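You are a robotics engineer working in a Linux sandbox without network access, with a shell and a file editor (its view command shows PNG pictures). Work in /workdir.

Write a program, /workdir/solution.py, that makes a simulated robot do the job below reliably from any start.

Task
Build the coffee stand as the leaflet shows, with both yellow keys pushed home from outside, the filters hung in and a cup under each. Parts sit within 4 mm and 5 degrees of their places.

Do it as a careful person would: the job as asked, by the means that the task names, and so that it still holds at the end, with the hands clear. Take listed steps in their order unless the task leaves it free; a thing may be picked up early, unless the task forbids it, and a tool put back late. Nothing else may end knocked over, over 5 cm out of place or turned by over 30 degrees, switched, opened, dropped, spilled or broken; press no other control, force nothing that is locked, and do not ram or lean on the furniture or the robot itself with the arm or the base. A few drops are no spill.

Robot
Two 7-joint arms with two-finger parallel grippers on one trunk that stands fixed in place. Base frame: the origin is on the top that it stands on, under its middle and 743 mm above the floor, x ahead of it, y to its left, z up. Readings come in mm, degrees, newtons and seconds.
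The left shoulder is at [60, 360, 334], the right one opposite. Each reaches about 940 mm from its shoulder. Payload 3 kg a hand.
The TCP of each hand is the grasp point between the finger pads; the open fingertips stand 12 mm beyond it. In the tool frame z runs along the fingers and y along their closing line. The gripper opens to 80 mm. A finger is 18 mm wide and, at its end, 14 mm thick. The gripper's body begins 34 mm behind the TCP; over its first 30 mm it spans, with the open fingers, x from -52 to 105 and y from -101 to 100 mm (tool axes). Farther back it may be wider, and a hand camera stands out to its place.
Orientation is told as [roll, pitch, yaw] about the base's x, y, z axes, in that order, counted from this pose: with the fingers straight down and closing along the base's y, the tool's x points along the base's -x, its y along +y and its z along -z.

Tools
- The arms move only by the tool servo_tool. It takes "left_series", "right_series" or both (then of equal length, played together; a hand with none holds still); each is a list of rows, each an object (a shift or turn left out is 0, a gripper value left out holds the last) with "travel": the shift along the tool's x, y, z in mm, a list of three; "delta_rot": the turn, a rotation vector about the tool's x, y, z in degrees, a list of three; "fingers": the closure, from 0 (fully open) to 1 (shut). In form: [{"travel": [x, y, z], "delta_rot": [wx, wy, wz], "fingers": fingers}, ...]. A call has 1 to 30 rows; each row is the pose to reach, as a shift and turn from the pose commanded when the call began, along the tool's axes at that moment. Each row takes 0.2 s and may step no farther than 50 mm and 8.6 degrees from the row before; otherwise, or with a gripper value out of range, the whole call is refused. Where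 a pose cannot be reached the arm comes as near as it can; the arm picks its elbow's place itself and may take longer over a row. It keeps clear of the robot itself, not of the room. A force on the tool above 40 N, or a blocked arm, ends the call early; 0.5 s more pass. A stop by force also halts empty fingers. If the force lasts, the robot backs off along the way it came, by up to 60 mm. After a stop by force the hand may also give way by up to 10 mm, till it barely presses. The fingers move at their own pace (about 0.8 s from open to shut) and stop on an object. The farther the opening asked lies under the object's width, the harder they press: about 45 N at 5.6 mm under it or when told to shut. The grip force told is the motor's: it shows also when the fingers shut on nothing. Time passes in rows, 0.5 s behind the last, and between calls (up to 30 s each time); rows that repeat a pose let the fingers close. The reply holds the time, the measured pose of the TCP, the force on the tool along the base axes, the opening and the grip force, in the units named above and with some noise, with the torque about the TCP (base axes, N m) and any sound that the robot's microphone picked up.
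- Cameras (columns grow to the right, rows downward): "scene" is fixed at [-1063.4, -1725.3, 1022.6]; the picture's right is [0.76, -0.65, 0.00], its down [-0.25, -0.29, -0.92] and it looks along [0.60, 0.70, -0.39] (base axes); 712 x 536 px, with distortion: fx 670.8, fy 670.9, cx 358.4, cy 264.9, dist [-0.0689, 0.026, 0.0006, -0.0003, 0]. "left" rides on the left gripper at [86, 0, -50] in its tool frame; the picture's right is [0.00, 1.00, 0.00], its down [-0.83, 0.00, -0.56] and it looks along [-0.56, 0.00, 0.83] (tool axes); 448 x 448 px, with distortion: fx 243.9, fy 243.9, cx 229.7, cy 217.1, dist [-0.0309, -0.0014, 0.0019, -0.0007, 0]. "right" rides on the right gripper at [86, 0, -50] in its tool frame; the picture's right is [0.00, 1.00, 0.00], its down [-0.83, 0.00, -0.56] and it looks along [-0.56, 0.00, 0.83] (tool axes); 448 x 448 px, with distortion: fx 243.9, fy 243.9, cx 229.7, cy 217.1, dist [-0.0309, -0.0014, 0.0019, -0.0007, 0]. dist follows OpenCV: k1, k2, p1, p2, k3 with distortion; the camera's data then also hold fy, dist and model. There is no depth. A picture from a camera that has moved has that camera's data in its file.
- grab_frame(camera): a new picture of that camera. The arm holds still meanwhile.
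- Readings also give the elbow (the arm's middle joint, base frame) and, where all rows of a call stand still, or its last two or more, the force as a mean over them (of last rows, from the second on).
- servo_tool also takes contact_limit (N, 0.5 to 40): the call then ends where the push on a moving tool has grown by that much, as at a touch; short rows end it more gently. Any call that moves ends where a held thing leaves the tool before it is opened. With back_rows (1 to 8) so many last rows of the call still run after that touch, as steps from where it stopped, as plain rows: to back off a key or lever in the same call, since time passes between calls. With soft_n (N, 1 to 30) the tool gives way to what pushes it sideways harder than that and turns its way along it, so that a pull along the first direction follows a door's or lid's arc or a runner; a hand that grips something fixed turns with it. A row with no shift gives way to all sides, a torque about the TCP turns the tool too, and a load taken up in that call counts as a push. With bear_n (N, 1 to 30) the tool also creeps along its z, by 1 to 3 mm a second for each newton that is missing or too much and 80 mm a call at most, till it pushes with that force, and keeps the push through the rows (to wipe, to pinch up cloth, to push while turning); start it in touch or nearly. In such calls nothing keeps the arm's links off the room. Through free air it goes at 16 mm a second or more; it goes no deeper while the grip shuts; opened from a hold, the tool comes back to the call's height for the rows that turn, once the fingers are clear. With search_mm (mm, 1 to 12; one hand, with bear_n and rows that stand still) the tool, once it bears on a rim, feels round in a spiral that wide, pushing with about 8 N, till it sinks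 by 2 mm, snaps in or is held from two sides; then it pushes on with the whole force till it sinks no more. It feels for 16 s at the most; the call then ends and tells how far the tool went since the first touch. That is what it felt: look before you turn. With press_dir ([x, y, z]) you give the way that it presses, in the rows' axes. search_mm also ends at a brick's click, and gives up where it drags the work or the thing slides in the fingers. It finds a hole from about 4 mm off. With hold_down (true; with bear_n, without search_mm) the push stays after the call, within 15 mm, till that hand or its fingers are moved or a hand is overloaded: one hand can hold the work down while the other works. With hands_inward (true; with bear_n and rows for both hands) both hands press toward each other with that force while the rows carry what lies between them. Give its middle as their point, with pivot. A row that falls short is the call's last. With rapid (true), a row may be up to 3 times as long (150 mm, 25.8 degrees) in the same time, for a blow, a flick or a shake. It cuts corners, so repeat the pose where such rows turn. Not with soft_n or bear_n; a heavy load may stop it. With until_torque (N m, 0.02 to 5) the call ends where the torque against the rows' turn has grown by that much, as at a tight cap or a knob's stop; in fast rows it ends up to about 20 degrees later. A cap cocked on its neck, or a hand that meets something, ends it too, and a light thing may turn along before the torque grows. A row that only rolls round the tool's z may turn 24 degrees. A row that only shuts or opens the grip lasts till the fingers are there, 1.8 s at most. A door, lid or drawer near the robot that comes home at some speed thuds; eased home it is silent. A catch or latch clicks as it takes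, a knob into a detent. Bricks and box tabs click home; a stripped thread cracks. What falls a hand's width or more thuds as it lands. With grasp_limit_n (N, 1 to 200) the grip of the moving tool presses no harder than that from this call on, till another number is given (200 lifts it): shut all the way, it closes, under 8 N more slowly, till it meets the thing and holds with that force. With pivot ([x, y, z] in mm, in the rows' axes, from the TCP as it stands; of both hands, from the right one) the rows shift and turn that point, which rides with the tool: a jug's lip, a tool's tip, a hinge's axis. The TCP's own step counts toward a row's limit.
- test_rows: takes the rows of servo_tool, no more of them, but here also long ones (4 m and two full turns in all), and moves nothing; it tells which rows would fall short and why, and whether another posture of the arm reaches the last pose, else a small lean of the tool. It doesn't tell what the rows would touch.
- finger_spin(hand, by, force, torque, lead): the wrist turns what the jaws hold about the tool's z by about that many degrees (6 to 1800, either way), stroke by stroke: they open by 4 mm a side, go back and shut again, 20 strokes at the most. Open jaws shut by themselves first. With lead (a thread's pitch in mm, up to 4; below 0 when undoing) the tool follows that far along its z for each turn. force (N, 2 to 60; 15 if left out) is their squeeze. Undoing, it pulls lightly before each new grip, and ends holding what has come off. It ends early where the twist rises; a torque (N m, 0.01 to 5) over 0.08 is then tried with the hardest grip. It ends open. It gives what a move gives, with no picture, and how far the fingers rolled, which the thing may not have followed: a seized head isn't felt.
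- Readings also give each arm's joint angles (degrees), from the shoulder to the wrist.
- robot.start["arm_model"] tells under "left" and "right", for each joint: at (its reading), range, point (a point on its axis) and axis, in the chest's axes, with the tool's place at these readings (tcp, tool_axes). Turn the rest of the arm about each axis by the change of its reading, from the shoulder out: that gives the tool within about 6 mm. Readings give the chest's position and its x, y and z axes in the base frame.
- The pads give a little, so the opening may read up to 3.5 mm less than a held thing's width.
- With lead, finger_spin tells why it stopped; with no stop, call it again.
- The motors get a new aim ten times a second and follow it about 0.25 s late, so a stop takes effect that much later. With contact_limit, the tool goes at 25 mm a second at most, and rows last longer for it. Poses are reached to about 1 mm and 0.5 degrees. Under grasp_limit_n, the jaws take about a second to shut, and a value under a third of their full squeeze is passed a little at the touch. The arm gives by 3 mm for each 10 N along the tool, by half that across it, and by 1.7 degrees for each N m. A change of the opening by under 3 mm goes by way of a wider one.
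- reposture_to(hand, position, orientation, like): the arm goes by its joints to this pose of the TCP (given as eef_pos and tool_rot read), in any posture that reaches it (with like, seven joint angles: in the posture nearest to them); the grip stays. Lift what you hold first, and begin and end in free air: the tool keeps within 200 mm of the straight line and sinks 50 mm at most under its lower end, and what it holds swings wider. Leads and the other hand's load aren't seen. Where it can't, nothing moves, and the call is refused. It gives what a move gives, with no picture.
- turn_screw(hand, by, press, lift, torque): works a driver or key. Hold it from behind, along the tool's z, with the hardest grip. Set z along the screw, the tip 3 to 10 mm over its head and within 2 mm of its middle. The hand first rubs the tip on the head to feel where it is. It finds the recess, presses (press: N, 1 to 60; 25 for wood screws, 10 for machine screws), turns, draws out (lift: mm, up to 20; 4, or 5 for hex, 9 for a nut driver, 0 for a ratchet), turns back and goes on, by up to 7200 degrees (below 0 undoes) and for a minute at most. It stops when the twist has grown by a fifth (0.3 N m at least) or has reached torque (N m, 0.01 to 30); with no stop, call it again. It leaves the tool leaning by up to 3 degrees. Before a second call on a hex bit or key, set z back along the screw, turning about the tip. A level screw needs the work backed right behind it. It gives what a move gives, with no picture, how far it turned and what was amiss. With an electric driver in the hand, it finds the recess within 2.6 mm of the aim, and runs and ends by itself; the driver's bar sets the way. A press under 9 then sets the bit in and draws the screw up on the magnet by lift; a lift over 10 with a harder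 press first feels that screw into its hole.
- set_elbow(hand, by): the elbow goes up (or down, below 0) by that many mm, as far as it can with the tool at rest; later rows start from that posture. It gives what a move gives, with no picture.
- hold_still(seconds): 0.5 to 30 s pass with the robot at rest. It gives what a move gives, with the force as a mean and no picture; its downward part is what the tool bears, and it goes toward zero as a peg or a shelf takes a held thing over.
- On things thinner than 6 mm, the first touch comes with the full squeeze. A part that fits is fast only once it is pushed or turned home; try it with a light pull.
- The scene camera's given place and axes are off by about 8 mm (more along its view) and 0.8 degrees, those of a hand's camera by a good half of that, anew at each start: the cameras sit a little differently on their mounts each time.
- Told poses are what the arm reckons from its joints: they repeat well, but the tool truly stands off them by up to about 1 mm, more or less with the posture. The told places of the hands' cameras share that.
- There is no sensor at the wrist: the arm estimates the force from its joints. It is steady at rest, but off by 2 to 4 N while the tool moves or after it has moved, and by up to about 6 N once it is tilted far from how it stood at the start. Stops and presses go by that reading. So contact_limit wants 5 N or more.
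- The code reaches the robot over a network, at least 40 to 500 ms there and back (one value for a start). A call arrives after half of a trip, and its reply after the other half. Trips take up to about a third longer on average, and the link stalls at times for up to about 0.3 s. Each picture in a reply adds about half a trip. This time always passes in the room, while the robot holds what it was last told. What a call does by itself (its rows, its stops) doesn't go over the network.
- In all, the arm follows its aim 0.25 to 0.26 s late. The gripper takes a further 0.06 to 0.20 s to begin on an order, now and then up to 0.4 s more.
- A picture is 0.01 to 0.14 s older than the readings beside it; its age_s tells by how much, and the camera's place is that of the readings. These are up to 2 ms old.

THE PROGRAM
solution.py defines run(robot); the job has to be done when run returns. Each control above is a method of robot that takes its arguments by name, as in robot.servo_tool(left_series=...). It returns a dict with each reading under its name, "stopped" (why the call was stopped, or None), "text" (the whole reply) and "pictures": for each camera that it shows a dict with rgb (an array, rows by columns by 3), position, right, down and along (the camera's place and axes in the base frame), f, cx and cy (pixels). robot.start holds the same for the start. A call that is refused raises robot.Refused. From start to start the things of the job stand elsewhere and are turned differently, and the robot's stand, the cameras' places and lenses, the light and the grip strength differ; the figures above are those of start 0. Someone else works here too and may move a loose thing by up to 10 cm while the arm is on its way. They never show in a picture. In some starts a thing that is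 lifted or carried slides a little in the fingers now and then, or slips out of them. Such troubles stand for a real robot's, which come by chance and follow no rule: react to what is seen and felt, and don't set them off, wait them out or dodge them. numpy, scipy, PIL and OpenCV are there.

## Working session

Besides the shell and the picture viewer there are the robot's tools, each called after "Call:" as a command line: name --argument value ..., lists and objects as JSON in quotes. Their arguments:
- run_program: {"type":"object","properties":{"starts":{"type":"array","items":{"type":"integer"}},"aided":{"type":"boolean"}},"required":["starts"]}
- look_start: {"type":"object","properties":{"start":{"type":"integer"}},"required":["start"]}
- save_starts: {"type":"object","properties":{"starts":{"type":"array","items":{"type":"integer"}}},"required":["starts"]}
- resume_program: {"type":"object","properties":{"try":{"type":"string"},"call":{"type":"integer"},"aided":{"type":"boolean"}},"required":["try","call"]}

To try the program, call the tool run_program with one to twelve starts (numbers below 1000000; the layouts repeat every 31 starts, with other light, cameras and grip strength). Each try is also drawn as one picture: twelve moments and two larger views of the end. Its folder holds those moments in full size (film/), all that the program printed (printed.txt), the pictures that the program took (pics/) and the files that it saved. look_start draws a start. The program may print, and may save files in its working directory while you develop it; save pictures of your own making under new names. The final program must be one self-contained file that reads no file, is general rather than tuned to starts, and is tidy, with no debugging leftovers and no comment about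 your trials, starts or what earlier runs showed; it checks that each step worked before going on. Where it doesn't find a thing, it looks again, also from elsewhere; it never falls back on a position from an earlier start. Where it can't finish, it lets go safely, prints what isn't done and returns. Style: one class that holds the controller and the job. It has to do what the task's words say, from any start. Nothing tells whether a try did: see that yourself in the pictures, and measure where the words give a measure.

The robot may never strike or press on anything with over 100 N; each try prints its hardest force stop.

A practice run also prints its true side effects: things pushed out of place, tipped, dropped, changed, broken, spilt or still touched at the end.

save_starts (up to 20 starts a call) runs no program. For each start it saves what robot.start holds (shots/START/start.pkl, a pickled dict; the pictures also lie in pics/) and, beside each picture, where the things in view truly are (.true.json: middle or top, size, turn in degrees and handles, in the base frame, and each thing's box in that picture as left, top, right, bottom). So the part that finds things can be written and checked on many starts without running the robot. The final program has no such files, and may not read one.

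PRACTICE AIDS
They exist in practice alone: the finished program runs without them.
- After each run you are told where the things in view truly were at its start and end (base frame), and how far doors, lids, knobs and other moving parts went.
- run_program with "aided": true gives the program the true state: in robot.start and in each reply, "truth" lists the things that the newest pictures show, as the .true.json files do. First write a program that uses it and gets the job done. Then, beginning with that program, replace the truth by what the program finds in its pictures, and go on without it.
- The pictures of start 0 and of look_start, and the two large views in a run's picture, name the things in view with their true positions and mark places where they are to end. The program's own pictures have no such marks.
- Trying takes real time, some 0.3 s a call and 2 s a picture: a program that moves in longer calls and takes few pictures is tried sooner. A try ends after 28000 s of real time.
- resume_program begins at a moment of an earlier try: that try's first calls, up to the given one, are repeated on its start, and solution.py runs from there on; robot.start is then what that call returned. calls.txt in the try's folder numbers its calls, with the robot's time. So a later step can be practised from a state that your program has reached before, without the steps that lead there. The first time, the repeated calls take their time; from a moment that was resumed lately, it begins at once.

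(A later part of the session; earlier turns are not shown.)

View /workdir/runs/020_start45/film.png

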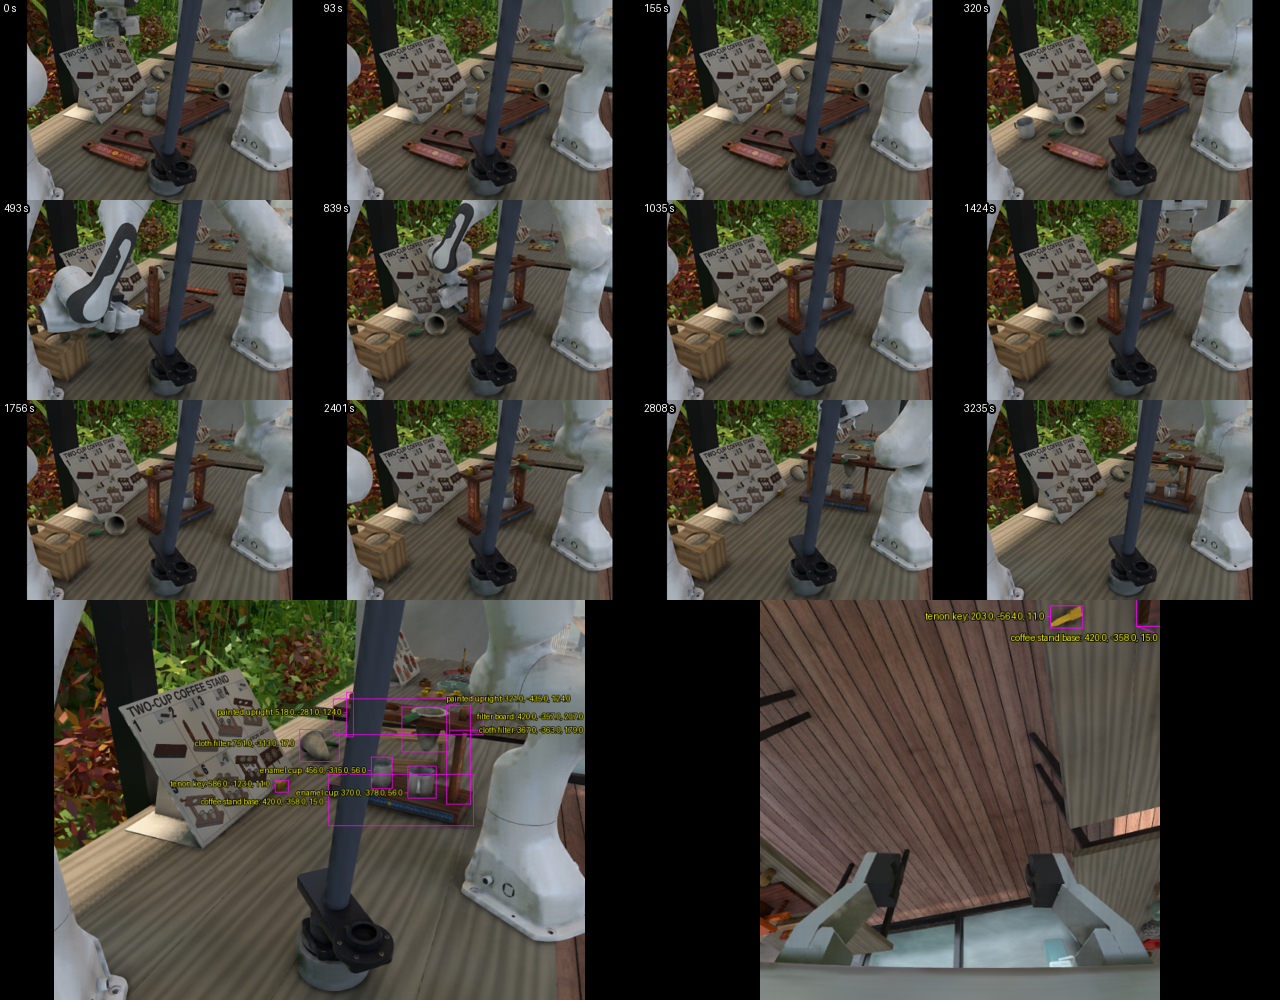

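```bash
cd /workdir; wc src/*.py; cat src/00_head.py src/10_shapes.py
```

```text
    86    308   2669 src/00_head.py
   301   2188  15395 src/10_shapes.py
   116   1093   7062 src/15_grasps.py
   115   1001   6733 src/20_class.py
   226   1545  13712 src/30_fit.py
   363   2614  22687 src/40_find.py
   170   1335  10893 src/50_arm.py
   346   2834  22822 src/60_plan.py
   106    585   5485 src/70_move.py
   177   1153  10356 src/80_look.py
   267   1506  14210 src/85_hands.py
   135    738   6389 src/90_job.py
  2408  16900 138413 total
"""Builds the two-cup coffee stand: uprights, cups, filter board, keys, filters.

The parts are found with the hand cameras by fitting their shapes to the pictures. Grasps and
paths are planned against those shapes, joints are closed by feel, and every step is checked.
Lengths are in mm, forces in N; poses are 4 x 4 matrices in the robot's base frame.
"""
import contextlib
import copy
import functools
import itertools
from types import SimpleNamespace as Record

import cv2
import numpy as np
from scipy.spatial.transform import Rotation


# ---------------------------------------------------------------------------------- poses

def pose(position=(0, 0, 0), rotation=np.eye(3)):
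    matrix = np.eye(4)
    matrix[:3, :3], matrix[:3, 3] = rotation, position
    return matrix


def shift(x=0.0, y=0.0, z=0.0):
    return pose((x, y, z))


def turn(axes, *degrees):
    angles = degrees if len(degrees) > 1 else degrees[0]
    return pose(rotation=Rotation.from_euler(axes, angles, degrees=True).as_matrix())


def twist(step):
    """The pose of a shift step[:3] and a rotation vector step[3:] in radians."""
    return pose(step[:3], Rotation.from_rotvec(step[3:]).as_matrix())


def inverse(matrix):
    return pose(-matrix[:3, 3] @ matrix[:3, :3], matrix[:3, :3].T)


def carry(matrix, points):
    return np.asarray(points, float) @ matrix[:3, :3].T + matrix[:3, 3]


def moved(matrix, vector):
    return pose(matrix[:3, 3] + vector, matrix[:3, :3])


def gap(first, second):
    """The distance and the angle in degrees between two poses."""
    angle = Rotation.from_matrix(first[:3, :3].T @ second[:3, :3]).magnitude()
    return np.linalg.norm(first[:3, 3] - second[:3, 3]), np.degrees(angle)


def blend(first, second, share):
    spin = Rotation.from_matrix(first[:3, :3].T @ second[:3, :3]).as_rotvec()
    return pose(first[:3, 3] + share * (second[:3, 3] - first[:3, 3]),
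                first[:3, :3] @ Rotation.from_rotvec(share * spin).as_matrix())


def heading(matrix, axis=0):
    return np.degrees(np.arctan2(matrix[1, axis], matrix[0, axis]))


def roll_pitch_yaw(matrix):
    yaw = heading(matrix)
    rest = turn('z', -yaw) @ matrix
    return np.degrees([np.arctan2(-rest[1, 2], rest[1, 1]), np.arctan2(-rest[2, 0], rest[0, 0])]).tolist() + [float(yaw)]


def unit(vectors):
    return vectors / np.maximum(np.linalg.norm(vectors, axis=-1, keepdims=True), 1e-9)


def ramp(values, low, high):
    return np.clip((values - low) / (high - low), 0, 1)


def lattice(*axes):
    """Every combination of the values on the axes, one to a row."""
    return np.stack(np.meshgrid(*axes, indexing='ij'), -1).reshape(-1, len(axes)).astype(float)


# --------------------------------------------------------------------------------- shapes

def box(low, high, frame=np.eye(4)):
    low, high = np.minimum(low, high), np.maximum(low, high)
    return Record(frame=frame @ pose((low + high) / 2), half=(high - low) / 2, profile=None)


def shell(profile, half, frame=np.eye(4)):
    """All within `half` of a line of (radius, height) points that is spun about z."""
    return Record(frame=frame, half=half, profile=np.array(profile, float))


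def solid_distance(solid, points):
    """The signed distance to a solid from points that are given one to a column."""
    local = solid.frame[:3, :3].T @ (points - solid.frame[:3, 3:])
    if solid.profile is None:
        over = np.abs(local) - solid.half[:, None]
        return np.sqrt((np.maximum(over, 0) ** 2).sum(0)) + np.minimum(over.max(0), 0)
    out, up = np.diff(solid.profile, axis=0).T[..., None]
    radius, height = np.hypot(local[0], local[1]) - solid.profile[:-1, :1], local[2] - solid.profile[:-1, 1:]
    along = np.clip((radius * out + height * up) / (out ** 2 + up ** 2), 0, 1)
    return np.sqrt(((radius - along * out) ** 2 + (height - along * up) ** 2).min(0)) - solid.half


def shape_distance(body, points):
    """The signed distance from points, given in a shape's frame, to that shape."""
    points = np.ascontiguousarray(points.T)
    distance = np.min([solid_distance(solid, points) for solid in body.solids], axis=0)
    for hole in body.holes:
        distance = np.maximum(distance, -solid_distance(hole, points))
    return distance


def corners(solid):
    signs = lattice(*[(-1, 1)] * 3)
    if solid.profile is None:
        return carry(solid.frame, signs * solid.half)
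    radius, heights = solid.profile[:, 0].max(), solid.profile[:, 1]
    half = np.array([radius, radius, np.ptp(heights) / 2]) + solid.half
    return carry(solid.frame, signs * half + [0, 0, (heights.min() + heights.max()) / 2])


def ring(x, radius, z):
    angles = np.linspace(0, 2 * np.pi, 49)
    return np.c_[x + radius * np.cos(angles), radius * np.sin(angles), np.full(49, z)]


def frame_line(x, half_x, half_y, z):
    return [(x + a * half_x, b * half_y, z) for a, b in ((1, 1), (-1, 1), (-1, -1), (1, -1), (1, 1))]


def resample(line, step):
    """Evenly spaced points on a line through corners, and its direction at each."""
    line = np.array(line, float)
    reach = np.r_[0, np.cumsum(np.linalg.norm(np.diff(line, axis=0), axis=1))]
    places = np.arange(step / 2, reach[-1], step)
    piece = np.searchsorted(reach, places) - 1
    directions = unit(np.diff(line, axis=0))[piece]
    return line[piece] + directions * (places - reach[piece])[:, None], directions


def shape(solids, holes=(), lines=(), tubes=(), spun=None):
    """A body with what pictures show of it: sharp edges, round bars and a profile spun about z."""
    hull = np.vstack([corners(solid) for solid in solids])
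    samples = [(*resample(line, 0.5), 0) for line in lines]
    samples += [(*resample(line, 0.5), side * radius) for line, radius in tubes for side in (-1, 1)]
    samples = samples or [(hull, hull, 0)]
    return Record(solids=solids, holes=holes, low=hull.min(0), high=hull.max(0),
                  points=np.vstack([s[0] for s in samples]),
                  directions=np.vstack([s[1] for s in samples]),
                  radii=np.vstack([np.full((len(s[0]), 1), s[2]) for s in samples]),
                  spun=spun and resample(spun, 0.5))


def outline(body, eye):
    """Points and directions of a shape's edges as seen from an eye in the shape's frame."""
    points = [body.points + body.radii * unit(np.cross(body.directions, body.points - eye))]
    directions = [body.directions]
    if body.spun:
        profile, slope = body.spun
        cosine = (profile[:, 0] - slope[:, 0] / slope[:, 1] * (profile[:, 1] - eye[2])) / np.hypot(*eye[:2])
        seen = np.abs(cosine) < 0.9
        for side in (-1, 1):
            angle = np.arctan2(eye[1], eye[0]) + side * np.arccos(cosine[seen])
            around = np.c_[np.cos(angle), np.sin(angle), np.ones(len(angle))]
            points.append(around * profile[seen][:, [0, 0, 1]])
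            directions.append(around * slope[seen][:, [0, 0, 1]])
    return np.vstack(points), np.vstack(directions)


SIDES = (-1, 1)
MORTISE_X, SEAT_X = 125.0, 52.0         # from the stand's middle to an upright and to a cup
BASE_TOP, SEAT_Z, TENON = 30.0, 27.0, 20.0
SHOULDER_Z, BOARD_TOP = 200.0, 214.0    # the filter board's underside and top in the stand
ALONG_X = turn('y', 90)                 # spins a profile about x instead of z
SHEET = turn('y', -58)                  # the leaflet's face: x up the sheet, z out of it
BAG = [(30.8, -1), (29, -15), (26.5, -35), (21, -55), (17.3, -70), (10.7, -79), (3, -85.3)]
HANDLE = [(29, 0, 49), (43, 0, 47.5), (46.5, 0, 42.5), (46.5, 0, 27), (41, 0, 20.5), (29, 0, 17)]    # of a cup
BASE_RIM = resample(frame_line(0, 155, 65, 7), 10)[0]
GRIP_X, GRIP_Z, GRIP_RADIUS = (60.0, 106.0), 8.7, 6.9   # the green grip of a filter


def base_shape():
    mortises = [box((s * MORTISE_X - 7.5, -18.5, 9), (s * MORTISE_X + 7.5, 18.5, 40)) for s in SIDES]
    seats = [shell([(0, SEAT_Z + 5), (26, SEAT_Z + 5)], 5, shift(s * SEAT_X)) for s in SIDES]
    lines = [frame_line(0, 155, 65, BASE_TOP)]
    lines += [frame_line(s * MORTISE_X, 7.5, 18.5, BASE_TOP) for s in SIDES]
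    return shape([box((-155, -65, 0), (155, 65, BASE_TOP))], mortises + seats, lines)


def board_shape():
    holes = [box((s * MORTISE_X - 7.5, -16.5, -9), (s * MORTISE_X + 7.5, 16.5, 23)) for s in SIDES]
    holes += [shell([(0, -9), (0, 23)], 34, shift(s * SEAT_X)) for s in SIDES]
    lines = [frame_line(0, 155, 50, 14)] + [ring(s * SEAT_X, 34, 14) for s in SIDES]
    lines += [frame_line(s * MORTISE_X, 7.5, 16.5, 14) for s in SIDES]
    return shape([box((-155, -50, 0), (155, 50, 14))], holes, lines)


def upright_shape():
    """Lying flat, x runs from its foot to its head, and z through its thickness. Both faces are painted."""
    solids = [box((0, -18, -7), (20, 18, 7)), box((20, -25, -7), (190, 25, 7)),
              box((190, -16, -7), (228, 16, 7))]
    half = [(3, 17.8), (20, 17.8), (20, 24.4), (190, 24.4), (190, 15.8), (222, 15.8)]
    lines = [[(x, s * y, z) for x, y in half] for s in SIDES for z in (-7, 7)]
    lines += [frame_line(209, 5, 5.5, z) for z in (-7, 7)]
    lines += [[(x, -14, s * z), (x, 14, s * z)] for x, z in ((0, 6), (228, 5.5)) for s in SIDES]
    lines += [ring(105 + s * x, 2.6, z) for x in (21, 41, 61) for s in SIDES for z in (-7, 7)]
    lines += [ring(105, 2.2, z) for z in (-7, 7)]
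    lines += [[(105 + s * x, -17, z), (105 + s * x, 17, z)] for x in (72.3, 73.5) for s in SIDES for z in (-7, 7)]
    return shape(solids, [box((204, -5.5, -9), (214, 5.5, 9))], lines)


def key_shape():
    """The origin lies under the head's front; x runs along the shank to the tip."""
    solids = [box((-20, -8, 0), (0, 8, 22)), box((0, -5, 0), (24, 5, 9)), box((24, -4, 0), (34, 4, 7))]
    lines = [frame_line(-10, 10, 8, 22), [(34, -3, 6), (34, 3, 6)]]
    lines += [[(1, s * 5, 9), (24, s * 5, 9), (34, s * 3, 6)] for s in SIDES]
    lines += [[(x, s * 8, 3), (x, s * 8, 20)] for x in (-20, 0) for s in SIDES]
    lines += [frame_line(-10, 10, 8, 0.4)] + [[(1, s * 5, 0.4), (24, s * 5, 0.4)] for s in SIDES]
    return shape(solids, (), lines)


def cup_shape():
    """The handle points along x."""
    solids = [shell([(0, 1.5), (24, 1.5), (26.2, 4), (26.2, 56.3)], 1.5), box((27, -2.5, 16), (48.5, 2.5, 50))]
    tubes = [(ring(0, 26.7, 56.3), 1.5), (HANDLE, 2.8)]
    return shape(solids, (), [ring(0, 24.2, 0.2), ring(0, 26, 1.5), ring(0, 24.3, 5)], tubes, [(27.7, 8), (27.7, 52)])


def filter_shape():
    """The origin is the middle of the rim's underside; the handle points along x."""
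    near, far = GRIP_X
    solids = [shell([(r - 1.5, z + 0.5) for r, z in BAG] + [(0, -84)], 1.5),
              shell([(32, 2.5), (37.5, 2.5)], 2.5),
              shell([(0, 41), (0, near)], 1.5, shift(z=5) @ ALONG_X),
              shell([(0, near + 7.5), (0, far - 7)], GRIP_RADIUS, shift(z=GRIP_Z) @ ALONG_X)]
    tubes = [(ring(0, 37.5, 2.5), 2.5), (ring(0, 32, 2.5), 2.5),
             ([(near + 3, 0, GRIP_Z), (far - 5, 0, GRIP_Z)], GRIP_RADIUS)]
    tubes += [([(x, -2 * y, GRIP_Z - 2 * z), (x, 2 * y, GRIP_Z + 2 * z)], 6.5)
              for x in (near + 6.5, far - 6.5) for y, z in ((1, 0), (0, 1))]
    return shape(solids, (), (), tubes, BAG)


def rack_shape():
    solids = [box((-110, -45, 88), (110, 45, 100)), box((-110, -50, 0), (110, 50, 12))]
    solids += [box((s * 110, -45, 0), (s * 98, 45, 100)) for s in SIDES]
    holes = [shell([(0, 80), (0, 110)], 34, shift(s * SEAT_X)) for s in SIDES]
    lines = [frame_line(0, 110, 45, 100)] + [ring(s * SEAT_X, 34, 100) for s in SIDES]
    return shape(solids, holes, lines)


def leaflet_shape():
    """The origin is the middle of the sheet's lower edge; x points away from the reader."""
    solids = [box((0, -212, -8), (313, 212, 0), SHEET), box((0, -212, 0), (200, 212, 6)),
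              box((25, -212, 0), (200, 212, 35)), box((95, -212, 0), (200, 212, 145))]
    return shape(solids, (), [carry(SHEET, frame_line(156, 156, 210, 0))])


def trunk_shape():
    """What stands fixed on the table: the camera mast and the feet of both arms."""
    solids = [shell([(0, 0), (0, 55)], 52, shift(-25)), box((-140, -35, 55), (32, 35, 105)),
              shell([(0, 90), (0, 900)], 26, shift(-5) @ turn('y', -9))]
    for side in SIDES:
        solids += [box((-102, side * 266, 0), (70, side * 454, 80)),
                   shell([(0, 0), (0, 85)], 72, shift(56, side * 360)),
                   shell([(0, 100), (0, 330)], 60, shift(60, side * 360))]
    return shape(solids)


def hand_solids(opening):
    """The gripper with its camera, in the tool frame."""
    solids = [box((-20, -103, -100), (20, 103, -34)), box((-53, -17, -83), (-20, 17, -44)),
              box((-13, -14, -26), (13, 14, 2), shift(86, 0, -50) @ turn('y', -34)),
              box((0, -5, -5), (65, 5, 5), shift(25, 0, -98) @ turn('y', -24))]
    for side in SIDES:
        face = side * opening / 2
        solids += [box((-9, face, -5), (9, face + side * 14, 12)),
                   box((-9.5, face + side * 9, -14), (9.5, face + side * 20, -5)),
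                   box((-10.5, face + side * 14, -34), (10.5, face + side * 27, -14))]
    return solids


def surface(body, step):
    """Points about `step` apart on a shape's surface."""
    points = lattice(*[np.linspace(low, high, int((high - low) / step) + 2) for low, high in zip(body.low, body.high)])
    points = points[np.abs(shape_distance(body, points)) < 0.6 * step]
    for _ in range(2):
        slope = [shape_distance(body, points + d) - shape_distance(body, points - d) for d in 0.1 * np.eye(3)]
        points = points - unit(np.transpose(slope)) * shape_distance(body, points)[:, None]
    return points


def hand_balls(opening):
    return hand_cover(int(round(opening)))


@functools.cache
def hand_cover(opening):
    """The hand up to the wrist as points in the tool frame, with the room that each needs."""
    balls = [(x, y, -88, 17) for x in (-17, 17) for y in (-30, 0, 30)]
    balls += [(0, 0, z, 48) for z in (-145, -175, -205, -235, -255)]
    balls += [(-r, s * r, z, 27) for r in (32, 50) for z in (-130, -142) for s in SIDES]
    balls += [(0, s * 55, -122, 22) for s in SIDES]
    for i, solid in enumerate(hand_solids(opening)):
        points = surface(shape([solid]), 11 if i < 4 else 6)
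        balls += list(np.c_[points, np.full(len(points), 2.5 if i < 4 else 0)])
    return np.array(balls)


@functools.cache
def load_points(kind):
    return surface(SHAPES[kind], dict(key=6, cup=8, filter=8, leaflet=25, trunk=25).get(kind, 11))


@functools.cache
def colour_probes(kind):
    """Points within a shape, where its colour shows, and points just around it."""
    body, chance = SHAPES[kind], np.random.default_rng(0)
    points = chance.uniform(body.low - 12, body.high + 12, (20000, 3))
    depth = shape_distance(COLOURED.get(kind, body), points)
    level = (np.abs(points[:, 2] - (body.low[2] + body.high[2]) / 2) < 4) | (kind not in ('upright', 'board'))
    return points[depth < -1.5][:40], points[(depth > 5) & (depth < 10) & level][:50]


def pad_edges(opening):
    """The edges of both dark finger pads, with the direction that leads off the pad."""
    edges = []
    for side in SIDES:
        inner, outer = side * (opening / 2 + 3), side * (opening / 2 + 8.5)
        edges += [([(9, inner, 12), (9, outer, 12)], (0, 0, 1)),
                  ([(9, outer, 11), (9, outer, -4)], (0, side, 0)),
                  ([(8, outer, -5), (-8, outer, -5)], (0, side, 0)),
                  ([(-9, outer, -5), (-9, inner, -5)], (-1, 0, 0))]
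    samples = [(*resample(line, 1.5), away) for line, away in edges]
    return (np.vstack([s[0] for s in samples]), np.vstack([s[1] for s in samples]),
            np.vstack([np.tile(s[2], (len(s[0]), 1)) for s in samples]))


SHAPES = dict(base=base_shape(), board=board_shape(), upright=upright_shape(), key=key_shape(),
              cup=cup_shape(), filter=filter_shape(), rack=rack_shape(), leaflet=leaflet_shape(),
              trunk=trunk_shape(), bowl=shape(cup_shape().solids[:1]),
              handle=shape(cup_shape().solids[1:], tubes=[(HANDLE, 2.8)]),
              stroke=shape([box((-40, -105, -190), (40, 105, -34)), box((-55, -20, -190), (112, 20, -34)),
                            shell([(0, -150), (0, -380)], 60)]),            # the room that a hand needs to come in
              beyond=shape([box((0, -600, 0), (300, 300, 1400))]),          # the post behind the table
              clutter=shape([box((140, -900, 0), (900, 600, 270))]))        # what may stand on it, unseen
COLOURED = dict(upright=shape([box((28, -21, -7), (182, 21, 7))]),  # where a thing's colour is, if not all over it
                cup=shape([shell([(0, 24), (0, 34)], 27)]), filter=shape(SHAPES['filter'].solids[-1:]))


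def part(kind, placed):
    """A thing in the room; `seat` tells its place in the stand once it is there."""
    return Record(identity=object(), kind=kind, pose=placed, seat=None, in_hand=None, sure=True, checked=False,
                  shifts=0, match=0.0, seen=0)


def points_of(thing):
    return carry(thing.pose, load_points(thing.kind))


def distance_to(things, points, reach):
    """The signed distance from each point to the nearest thing, or `reach` where that is less."""
    reach = np.broadcast_to(reach, len(points)).astype(float)
    nearest = reach.copy()
    if not len(points):
        return nearest
    points = np.ascontiguousarray(points.T)
    low, high = points.min(1) - reach.max(), points.max(1) + reach.max()
    for thing in things:
        body, spin = SHAPES[thing.kind], thing.pose[:3, :3]
        centre, half = (body.low + body.high) / 2, (body.high - body.low) / 2
        middle, extent = carry(thing.pose, centre), np.abs(spin) @ half
        if (middle + extent < low).any() or (middle - extent > high).any():
            continue
        local = spin.T @ (points - middle[:, None])
        near = np.flatnonzero((np.abs(local) - half[:, None]).max(0) < np.maximum(nearest, 0))
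        if len(near):
            nearest[near] = np.minimum(nearest[near], shape_distance(body, local[:, near].T + centre))
    return nearest
```

```bash
cd /workdir; cat src/15_grasps.py src/20_class.py; cat devhook.py; cat build.py
```

```text
# --------------------------------------------------------------------------------- grasps

DOWN = turn('y', 180)       # the tool at roll, pitch and yaw zero
UP = np.array([0, 0, 1.0])


def grasp(frame, width, cost, opening=None, seats=True):
    """A way to hold a thing: the tool's pose in the thing's frame, and the width between the pads.

    With `seats` false, it serves only to move the thing about the table.
    """
    return Record(pose=frame, width=width, cost=cost, opening=opening or min(width + 24, 80), seats=seats)


def from_above(x, tilts, floor=0.0):
    """Tool poses that close across x with the fingertips just over the floor, leaning along x."""
    for tilt, yaw in itertools.product(tilts, (0, 180)):
        height = floor + 1.8 + 12 * np.cos(np.radians(tilt)) + 9 * np.sin(np.radians(abs(tilt)))
        yield shift(x, 0, height) @ turn('y', tilt) @ turn('z', yaw) @ DOWN, tilt, yaw


def bridge_grasps(floor, width, tilts):
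    """The fingers go into the two round holes and take the bridge between them."""
    return [grasp(turn('z', 90) @ frame, width, abs(tilt) / 40, 60) for frame, tilt, _ in from_above(0, tilts, floor)]


def upright_grasps(_):
    """A lean toward the head, with the camera toward the foot, shows the tenon best."""
    return [grasp(frame, 50 if x < 190 else 32, abs(x - 90) / 60 + abs(tilt - 32) / 60, seats=yaw == 0 and x < 150)
            for x in (32, 60, 90, 115, 140, 165, 204, 219)
            for frame, tilt, yaw in from_above(x, (-45, -35, -20, 0, 12, 24, 34, 45), floor=-7)]


def cup_grasps(up):
    """Around its body; where it only has to be moved, also by its wall, by its foot or, lying, from above."""
    around = [grasp(turn('z', yaw) @ shift(z=42) @ turn('y', tilt) @ DOWN @ shift(z=-3 * (abs(tilt) > 40)), 55.5, abs(tilt) / 40)
              for yaw in range(0, 360, 10) for tilt in (0, -15, 15, -30, 30, -45, 45)]
    by_wall = [grasp(turn('z', yaw) @ shift(0, 26.5 * side, 50) @ DOWN, 3, 1.5, 24, False)
               for yaw in range(0, 360, 15) for side in SIDES]
    by_foot = [grasp(turn('z', yaw) @ shift(z=16) @ turn('y', tilt) @ shift(z=-3), 55.5, 1, seats=False)
               for yaw in range(0, 360, 10) for tilt in (-45, 45)]
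    across = [grasp(shift(z=30) @ turn('z', np.degrees(np.arctan2(up[1], up[0])) + roll) @ turn('y', tilt)
                    @ turn('z', yaw) @ DOWN @ shift(z=-6), 55.5, 1, seats=False)
              for roll in (0, -15, 15, -30, 30) for tilt in (60, 75, 90, 105, 120, 135) for yaw in (0, 180)]
    return by_foot if up[2] < -0.5 else around + by_wall + (across if up[2] < 0.5 else [])


def key_grasps(up):
    """Across its head; where it only has to be moved or stood up, also by the head's front and back."""
    across = [grasp(frame, 16, abs(tilt) / 40 + 0.3 * (yaw == 0), 34)
              for frame, tilt, yaw in from_above(-12, (0, -15, 15, -30, 30, -40, 40, -48, 48))]
    lengthwise = [grasp(shift(-10, 0, 12) @ turn('x', roll) @ shift(z=10.8 + abs(roll) / 17) @ turn('z', yaw) @ DOWN,
                        20, 1 + abs(roll) / 40, 40, False)
                  for roll in (0, -20, 20, -35, 35, -45, 45, -52, 52) for yaw in (90, -90)]
    by_corner = [grasp(shift(-10, 0, 11) @ turn('y', tilt) @ shift(z=10) @ turn('z', yaw) @ DOWN, 16, 1, 34, False)
                 for tilt in (45, 52, 128, 135) for yaw in (0, 180)]
    by_top = [grasp(shift(-12, 0, 22) @ turn('y', tilt) @ turn('z', yaw) @ DOWN, 16, 3, 34, False)
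              for tilt in (-54, 54) for yaw in (0, 180)]
    return across + lengthwise + (by_corner if up[2] < 0.7 else by_top)


def pinches():
    """From above, around the back of a key's head and the far face of the tenon that it goes through."""
    return [grasp(shift(-3) @ turn('z', 90) @ frame, 34, abs(tilt) / 40, 68)
            for frame, tilt, _ in from_above(0, (0, -12, 12, -24, 24), floor=9.7)]


def filter_grasps(up):
    """By the green grip; where the filter only has to be moved, also by its ring, its rim or its bag."""
    upmost = np.degrees(np.arctan2(-up[1], up[2]))
    rolls = [0] + [s * roll for roll in (7, 14, 22, 32, 45, 60, 75, 90, 110, 130, 150, 170) for s in SIDES]
    by_grip = [grasp(shift(x, 0, GRIP_Z) @ turn('x', upmost + roll) @ turn('y', tilt) @ turn('z', yaw) @ DOWN
                     @ shift(z=-depth), 13.5, abs(tilt) / 60 + abs(x - 76) / 40 + depth / 8, 30)
               for x in (76, 92) for roll in rolls for depth in (3, 7)
               for tilt in (-50, -35, -20, -10, 0, 10, 20, 35, 50) for yaw in (0, 180)]
    by_ring = [grasp(turn('z', around) @ shift(44, 0, 2.5) @ turn('y', 90) @ turn('z', yaw) @ DOWN, 5, 3, 22, False)
               for around in range(0, 360, 15) for yaw in (90, -90)]
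    by_rim = [grasp(turn('z', around) @ shift(0, 35, 4) @ turn('y', tilt) @ turn('z', yaw) @ DOWN, 13.5, 3, 28, False)
              for around in range(0, 360, 15) for tilt in (0, -20, 20, -40, 40) for yaw in (0, 180)]
    by_bag = [grasp(turn('z', around) @ shift(z=-25) @ turn('y', 90 + tilt) @ turn('z', yaw) @ DOWN @ shift(z=-6),
                    55, 3, 76, False) for around in range(0, 360, 15) for tilt in (0, 20, 40, 60) for yaw in (0, 180)]
    return by_grip + by_ring + by_rim + by_bag


GRASPS = dict(upright=upright_grasps, cup=cup_grasps, key=key_grasps, filter=filter_grasps,
              board=lambda _: bridge_grasps(0, 38, (0, -12, 12, -24, 24)),
              rack=lambda _: bridge_grasps(80, 38, (0, -15, 15, -30, 30, -42, 42, -50, 50)),
              base=lambda _: bridge_grasps(SEAT_Z - 1, 43, (0, -12, 12, -24, 24)))


def spot(placed, way, cost=0.0, place=None, side=None, final=False, after=None):
    """A goal: a pose and the way to it as offsets. One in the stand has a `place` and a `side` in it."""
    return Record(identity=object(), pose=placed, way=way, cost=cost, place=place, side=side, final=final,
                  after=placed if after is None else after)


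def sides_of(kind):
    return SIDES[:LOOKS[kind].count]


def lying(kind, turned=np.eye(4), settled=None, cost=0.0):
    """How a thing is put on the table, and how it lies `after` it is let go."""
    placed = turned @ pose(-(SHAPES[kind].low + SHAPES[kind].high) / 2)
    placed[2, 3] -= carry(placed, load_points(kind))[:, 2].min()
    if settled is None:
        return Record(pose=placed, after=placed, cost=cost)
    after = lying(kind, settled).pose
    tip = [0, 0, SHAPES[kind].low[2]]
    return Record(pose=placed, after=moved(after, (carry(placed, tip) - carry(after, tip)) * [1, 1, 0]), cost=cost)


LYING = {kind: [lying(kind)] for kind in ('upright', 'cup', 'board', 'key', 'rack')}    # the proper way is the first
LYING['cup'] += [lying('cup', turn('zy', s * 57, 90)) for s in SIDES] + [lying('cup', turn('x', 180))]
LYING['key'] += [lying('key', turn(*way)) for way in (('x', 90), ('x', -90), ('y', -90), ('x', 180))]
LYING['filter'] = [lying('filter', turn('xy', s * roll, dip), turn('xy', s * 71.4, 20), cost)
                   for roll, dip, cost in ((71.4, 20, 0), (71.4, 20, 0), (55, 12, 0.6), (40, 6, 1.2)) for s in SIDES]
HANDS = ('left', 'right')
MOUNT = pose((86, 0, -50), Rotation.from_matrix(
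    [[0, -0.8268, -0.5625], [1, 0, 0], [0, -0.5625, 0.8268]]).as_matrix())   # a hand's camera
FLAT = np.array([1.0, 1, 0, 0, 0, 1])               # how a thing on a level top is free to move
HELD = np.array([1, 0.04, 1, 0.03, 1, 0.03])        # and how one between the pads is
SLID = np.array([1, 0.04, 0.3, 0.005, 0.008, 0.005])    # or one that is too small to show its turn
GRIPPED = np.array([1, 0.3, 1, 1, 1, 0.3])          # or one that is held by a round bar
FIRM = np.array([0.03, 0.03, 0, 0, 0, 0.004])       # and the stand, whose place is well known
FREE = np.ones(6)
REST = np.radians([0, 0, 0, 120, 0, 60, -20])       # the posture that the arms are drawn to
PARKED = np.radians([-85, -28, 0, 128, 0, 80, -20])  # an arm that waits, turned outward
EASE = np.array([0.3, 0.6, 1.0, 0.3, 0.7, 0.5, 0.1])  # how strongly each joint is drawn to it
POSTURE_SEEDS = np.radians([[0, 0, 0, 120, 0, 60, 50], [0, 0, 0, 120, 0, 60, -140],
                            [-45, 20, 60, 120, -60, 70, -45], [45, 20, -60, 120, 60, 70, -45],
                            [70, 45, -80, 150, 90, 60, -45], [-90, 65, 85, 150, -58, 90, -140],     # for places near by
                            [0, 0, 0, 150, -145, 10, 50], [0, 0, 0, 150, 145, 10, -140]])
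HOVER = 90.0                                        # from this far the hand comes in to a grasp
LOWERING = [HOVER * UP, 25 * UP]                    # the way on which a thing is put on the table
AROUND = [(0, 0)] + [carry(turn('z', way), (far, 0, 0))[:2]     # the places at which an opening is felt for
                     for far, first in ((2.2, 0), (3.9, 30), (4.5, 0)) for way in range(first, 360, 60)]
ASIDE = dict(key=3, cup=3, filter=3, board=3.5, upright=4, rack=6)   # the cost of putting a thing aside
BRIEF, FAIR, THOROUGH = 25, 70, 400                 # how many grasps are weighed for a move
DETOUR = 3.0                                        # the cost of one more move
ASKEW = (180, 160, 200, 140, 220, 25, -25, 45, -45)    # turns at which a filter may hang for a while
STEPS = ('base', 'upright', 'cup', 'board', 'key', 'filter')        # the leaflet's order
TABLE = ((-50, 850), (-830, 560))                   # the spans of x and y in which things are sought
SURVEY = [('left', (330, 60, 450), 24, 0), ('left', (330, -30, 400), 15, 70),    # the camera's place, pitch and yaw
          ('left', (330, 300, 450), 24, 0), ('left', (300, 220, 400), 0, -80),
          ('right', (330, -170, 450), 24, 0), ('right', (300, -250, 420), 10, -80),
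          ('right', (330, -430, 450), 24, 0), ('right', (400, -430, 420), 0, 0),
          ('right', (300, -380, 400), 0, 80), ('right', (480, -620, 450), 34, 0),
          ('right', (330, -660, 450), 24, 0), ('right', (150, -660, 450), 28, -70)]


def looks(count, colour, least, top=0, rest=0, band=15, yaws=(0,), freedom=FLAT, mark=None, held=0.7):
    """How a kind of thing is found: by its colour at height `top`, lying with its origin at `rest`.

    At `least` that share of its edges has to show, and as a rule the share `held` shows in the hand.
    Its `mark` is the colour that tells it from others.
    """
    return Record(count=count, colour=colour, least=least, top=top, rest=rest, band=band, yaws=yaws,
                  freedom=freedom, mark=mark or colour, held=held)


LOOKS = dict(base=looks(1, 'wood', 0.4, 30, yaws=range(0, 180, 3)),
             board=looks(1, 'wood', 0.4, 14, yaws=range(0, 180, 3)),
             rack=looks(1, 'tan', 0.3, 100, yaws=range(0, 180, 4)),
             leaflet=looks(1, 'white', 0.4, 3, band=25, yaws=range(0, 180, 3)),
             cup=looks(2, 'white', 0.45, 57, band=10),
             upright=looks(2, 'wood', 0.4, 14, rest=7, yaws=range(0, 180, 4), mark='paint', held=0.82),
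             filter=looks(2, 'green', 0.55, freedom=FREE, held=0.5),
             key=looks(2, 'yellow', 0.55, held=0.65))
ALIKE = dict(cup=('cup', 'leaflet'), key=('key', 'upright'), upright=('upright',),
             board=('base', 'upright'))             # the things whose colour may be taken for a kind's own
LEVELS = (0, 14, SEAT_Z, BASE_TOP, 100, BOARD_TOP)  # the heights of the tops that a thing may lie on


def ways_to_lay(thing):
    """A cup or key that has fallen over is turned most of the way up, and does the rest by itself.

    One that is upside down gets there by way of its side. Where there is no room for that, it is only shifted.
    """
    ways, up = LYING[thing.kind], thing.pose[2, :3]
    if thing.kind not in ('cup', 'key') or up[2] > 0.7:
        return ways if thing.kind == 'filter' else ways[:1]
    aims = [pose(rotation=way.pose[:3, :3]) for way in (ways[:1] if up[2] > -0.5 else ways[1:-1])]
    turned = [lying(thing.kind, aim @ twist(np.r_[0, 0, 0, 0.35 * unit(np.cross(up, aim[2, :3]))]), aim) for aim in aims]
    return turned + [lying(thing.kind, pose(rotation=max(ways, key=lambda way: way.pose[2, :3] @ up).pose[:3, :3]), cost=1)]


def merit(thing):
    """How much of the views a fitted thing explains: its matched edge points, less those that aren't.

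    Upside down, which is rare, it counts less.
    """
    return (thing.match * (thing.seen + 15) - 0.35 * thing.seen) * (0.8 if thing.pose[2, 2] < -0.7 else 1)


def plain(thing):
    """Whether a fitted thing is beyond doubt."""
    return thing.match > LOOKS[thing.kind].least + 0.2


def toll(thing):
    """The cost of putting a thing aside; it grows each time."""
    return ASIDE[thing.kind] * (1 + thing.shifts)


Setback = RuntimeError      # a step went wrong, and has to be tried anew


class CoffeeStand:
    """The controller for both arms, and the job."""
    chatty = False  #DEV
    def note(self, *a): pass  #DEV
    def checkpoint(self): pass  #DEV

    def __init__(self, robot):
        self.robot = robot
        self.state = robot.start
        self.things = [part('trunk', np.eye(4)), part('beyond', shift(705))]
        self.mount = {hand: MOUNT for hand in HANDS}
        self.table_tint = {}
        self.arms = {hand: self.arm_model(hand) for hand in HANDS}
        self.held = {hand: None for hand in HANDS}
        self.grip = {}                  # how far each hand was open when it took hold
        self.failures = []              # the grasps that went wrong
        self.sited = False              # whether the base's site is chosen
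        self.reviews = 0
        self.top = np.zeros((0, 2))     # points well within the table's top
        self.site = None                # where the base is still to go
        self.rack_home = None           # where the rack is to go back to
        self.front = np.array([-1.0, -0.01, 0])
        self.chance = np.random.default_rng(0)

# ---- dev only
import sys, time, pickle, os, traceback, json, warnings
np.set_printoptions(precision=1, suppress=True, linewidth=200)
class Dev(CoffeeStand):
    def __init__(self, robot):
        self.logf = open('log.txt', 'w'); self.t0 = time.time(); self.ncall = 0; self.truth = robot.start.get('truth')
        if robot.start.get('t', 1) > 0.01:
            d, c = [l.split() for l in open('/workdir/resume.txt') if l.split()[0].split('start')[1].split('_')[0] == str(start_no())][-1]
            vars(self).update(pickle.load(open('/workdir/runs/%s/ck%s.pkl' % (d, c), 'rb')))
            self.robot = robot; self.resumed = True; self.state = dict(self.state, **robot.start)
        else:
            self.resumed = False
            super().__init__(robot)
    def checkpoint(self):
        d = {k: v for k, v in vars(self).items() if k not in ('robot', 'logf', 't0', 'resumed')}
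        d['state'] = {k: v for k, v in self.state.items() if k != 'pictures'}
        pickle.dump(d, open('ck%d.pkl' % self.ncall, 'wb')); self.log('CHECKPOINT', self.ncall)
    def log(self, *a):
        print('[%d %.0fs r%.0f]' % (self.ncall, self.state['t'], time.time() - self.t0), *[round(float(x), 2) if isinstance(x, float) else x for x in a], file=self.logf, flush=True)
    def note(self, *a):
        self.log(*a)
        if a[0] in ('set', 'seek', 'sits') and self.truth:
            key = dict(filter='cloth', board='board', base='base').get(a[1], a[1])
            self.log('    truth', [(t['centre'], t['yaw'], t.get('tilt')) for t in self.truth if key in t['name']], [(t['centre'], t['yaw']) for t in self.truth if 'base' in t['name']], 'mine', [(self.middle(t).round(1).tolist(), round(heading(t.pose))) for t in self.all(a[1])])
    def act(self, control, **k):
        self.ncall += 1
        h = k.get('hand') or ('left' if 'left_series' in k else 'right')
        try:
            r = super().act(control, **k)
        except self.robot.Refused as e:
            self.log(' ', control, h, 'REFUSED', e, np.degrees(self.joints(h)).round(), np.round(k.get('like', 0)), np.round(k.get('position', 0))); raise
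        s = self.state
        extra = ' '.join('%s=%s' % (a[:6], b) for a, b in k.items() if a not in ('hand', 'left_series', 'right_series', 'position', 'orientation', 'like', 'press_dir'))
        if control == 'reposture_to': extra = 'dq=%.0f' % np.abs(np.array(k['like']) - s[h + '_joint angles']).max()
        snd = [l for l in s['text'].splitlines() if 'sound' in l.lower() or 'heard' in l.lower() or 'micro' in l.lower()]
        self.log(' ', control[:5], h[0], extra, np.array(s[h + '_eef_pos']), 'F', np.array(s[h + '_contact_force']), 'op', s[h + '_opening'], ('TOUCH' if 'as much as was asked' in (r or '') else (r or '')[:110]), *snd)
        odd = [l for l in s['text'].splitlines() if not l.startswith(('t:', 'left', 'right', 'chest', 'stopped', 'stops so'))]
        if odd: self.log('     TEXT', ' | '.join(odd)[:400])
        return r
    def look(self, hand):
        self.ncall += 1
        r = self.robot.grab_frame(camera=hand); self.truth = r.get('truth')
        shot = dict(cam=hand, pic=r['pictures'][hand], st={k: v for k, v in self.state.items() if k != 'pictures'}, truth=r.get('truth'), call=self.ncall,
                    things=[Record(**vars(t)) for t in self.things], mount=dict(self.mount), tint=dict(self.table_tint), held={h: next((i for i, t in enumerate(self.things) if t is self.held[h]), None) for h in HANDS})
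        pickle.dump(shot, open('shot%03d.pkl' % self.ncall, 'wb'))
        self.log('  look', hand[0])
        return self.make_view(hand, r['pictures'][hand])
    def load_world(self, n):
        self.things, self.mount, self.table_tint, self.top = pickle.load(open('/workdir/sv/full%d.pkl' % n, 'rb'))
        self.things = [part(t.kind, t.pose) for t in self.things]
def start_no():
    return int(os.getcwd().split('start')[-1].split('_')[0])
def run(robot):
    job = Dev(robot)
    pickle.dump({k: v for k, v in robot.start.items() if k != 'pictures'}, open('start.pkl', 'wb'))
    try:
        main(job)
    except (Exception, SystemExit):
        job.log(traceback.format_exc()); print(traceback.format_exc()[-400:])
def main(job):
    job.build()
import glob,sys,re
def source(dev=True,skip=()):
    t=''.join(open(f).read() for f in sorted(glob.glob('/workdir/src/*.py')) if not any(s in f for s in skip))
    if not dev: t=''.join(l for l in t.splitlines(True) if not l.rstrip().endswith('#DEV'))
    return t
if __name__=='__main__':
    mode=sys.argv[1] if len(sys.argv)>1 else 'dev'
    t=source(mode!='final')
    if mode!='final':
        t+='\n\n'+open('/workdir/devhook.py').read()
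        if mode!='dev': t+='\n\n'+open(mode).read()
    compile(t,'solution.py','exec'); open('/workdir/solution.py','w').write(t)
```

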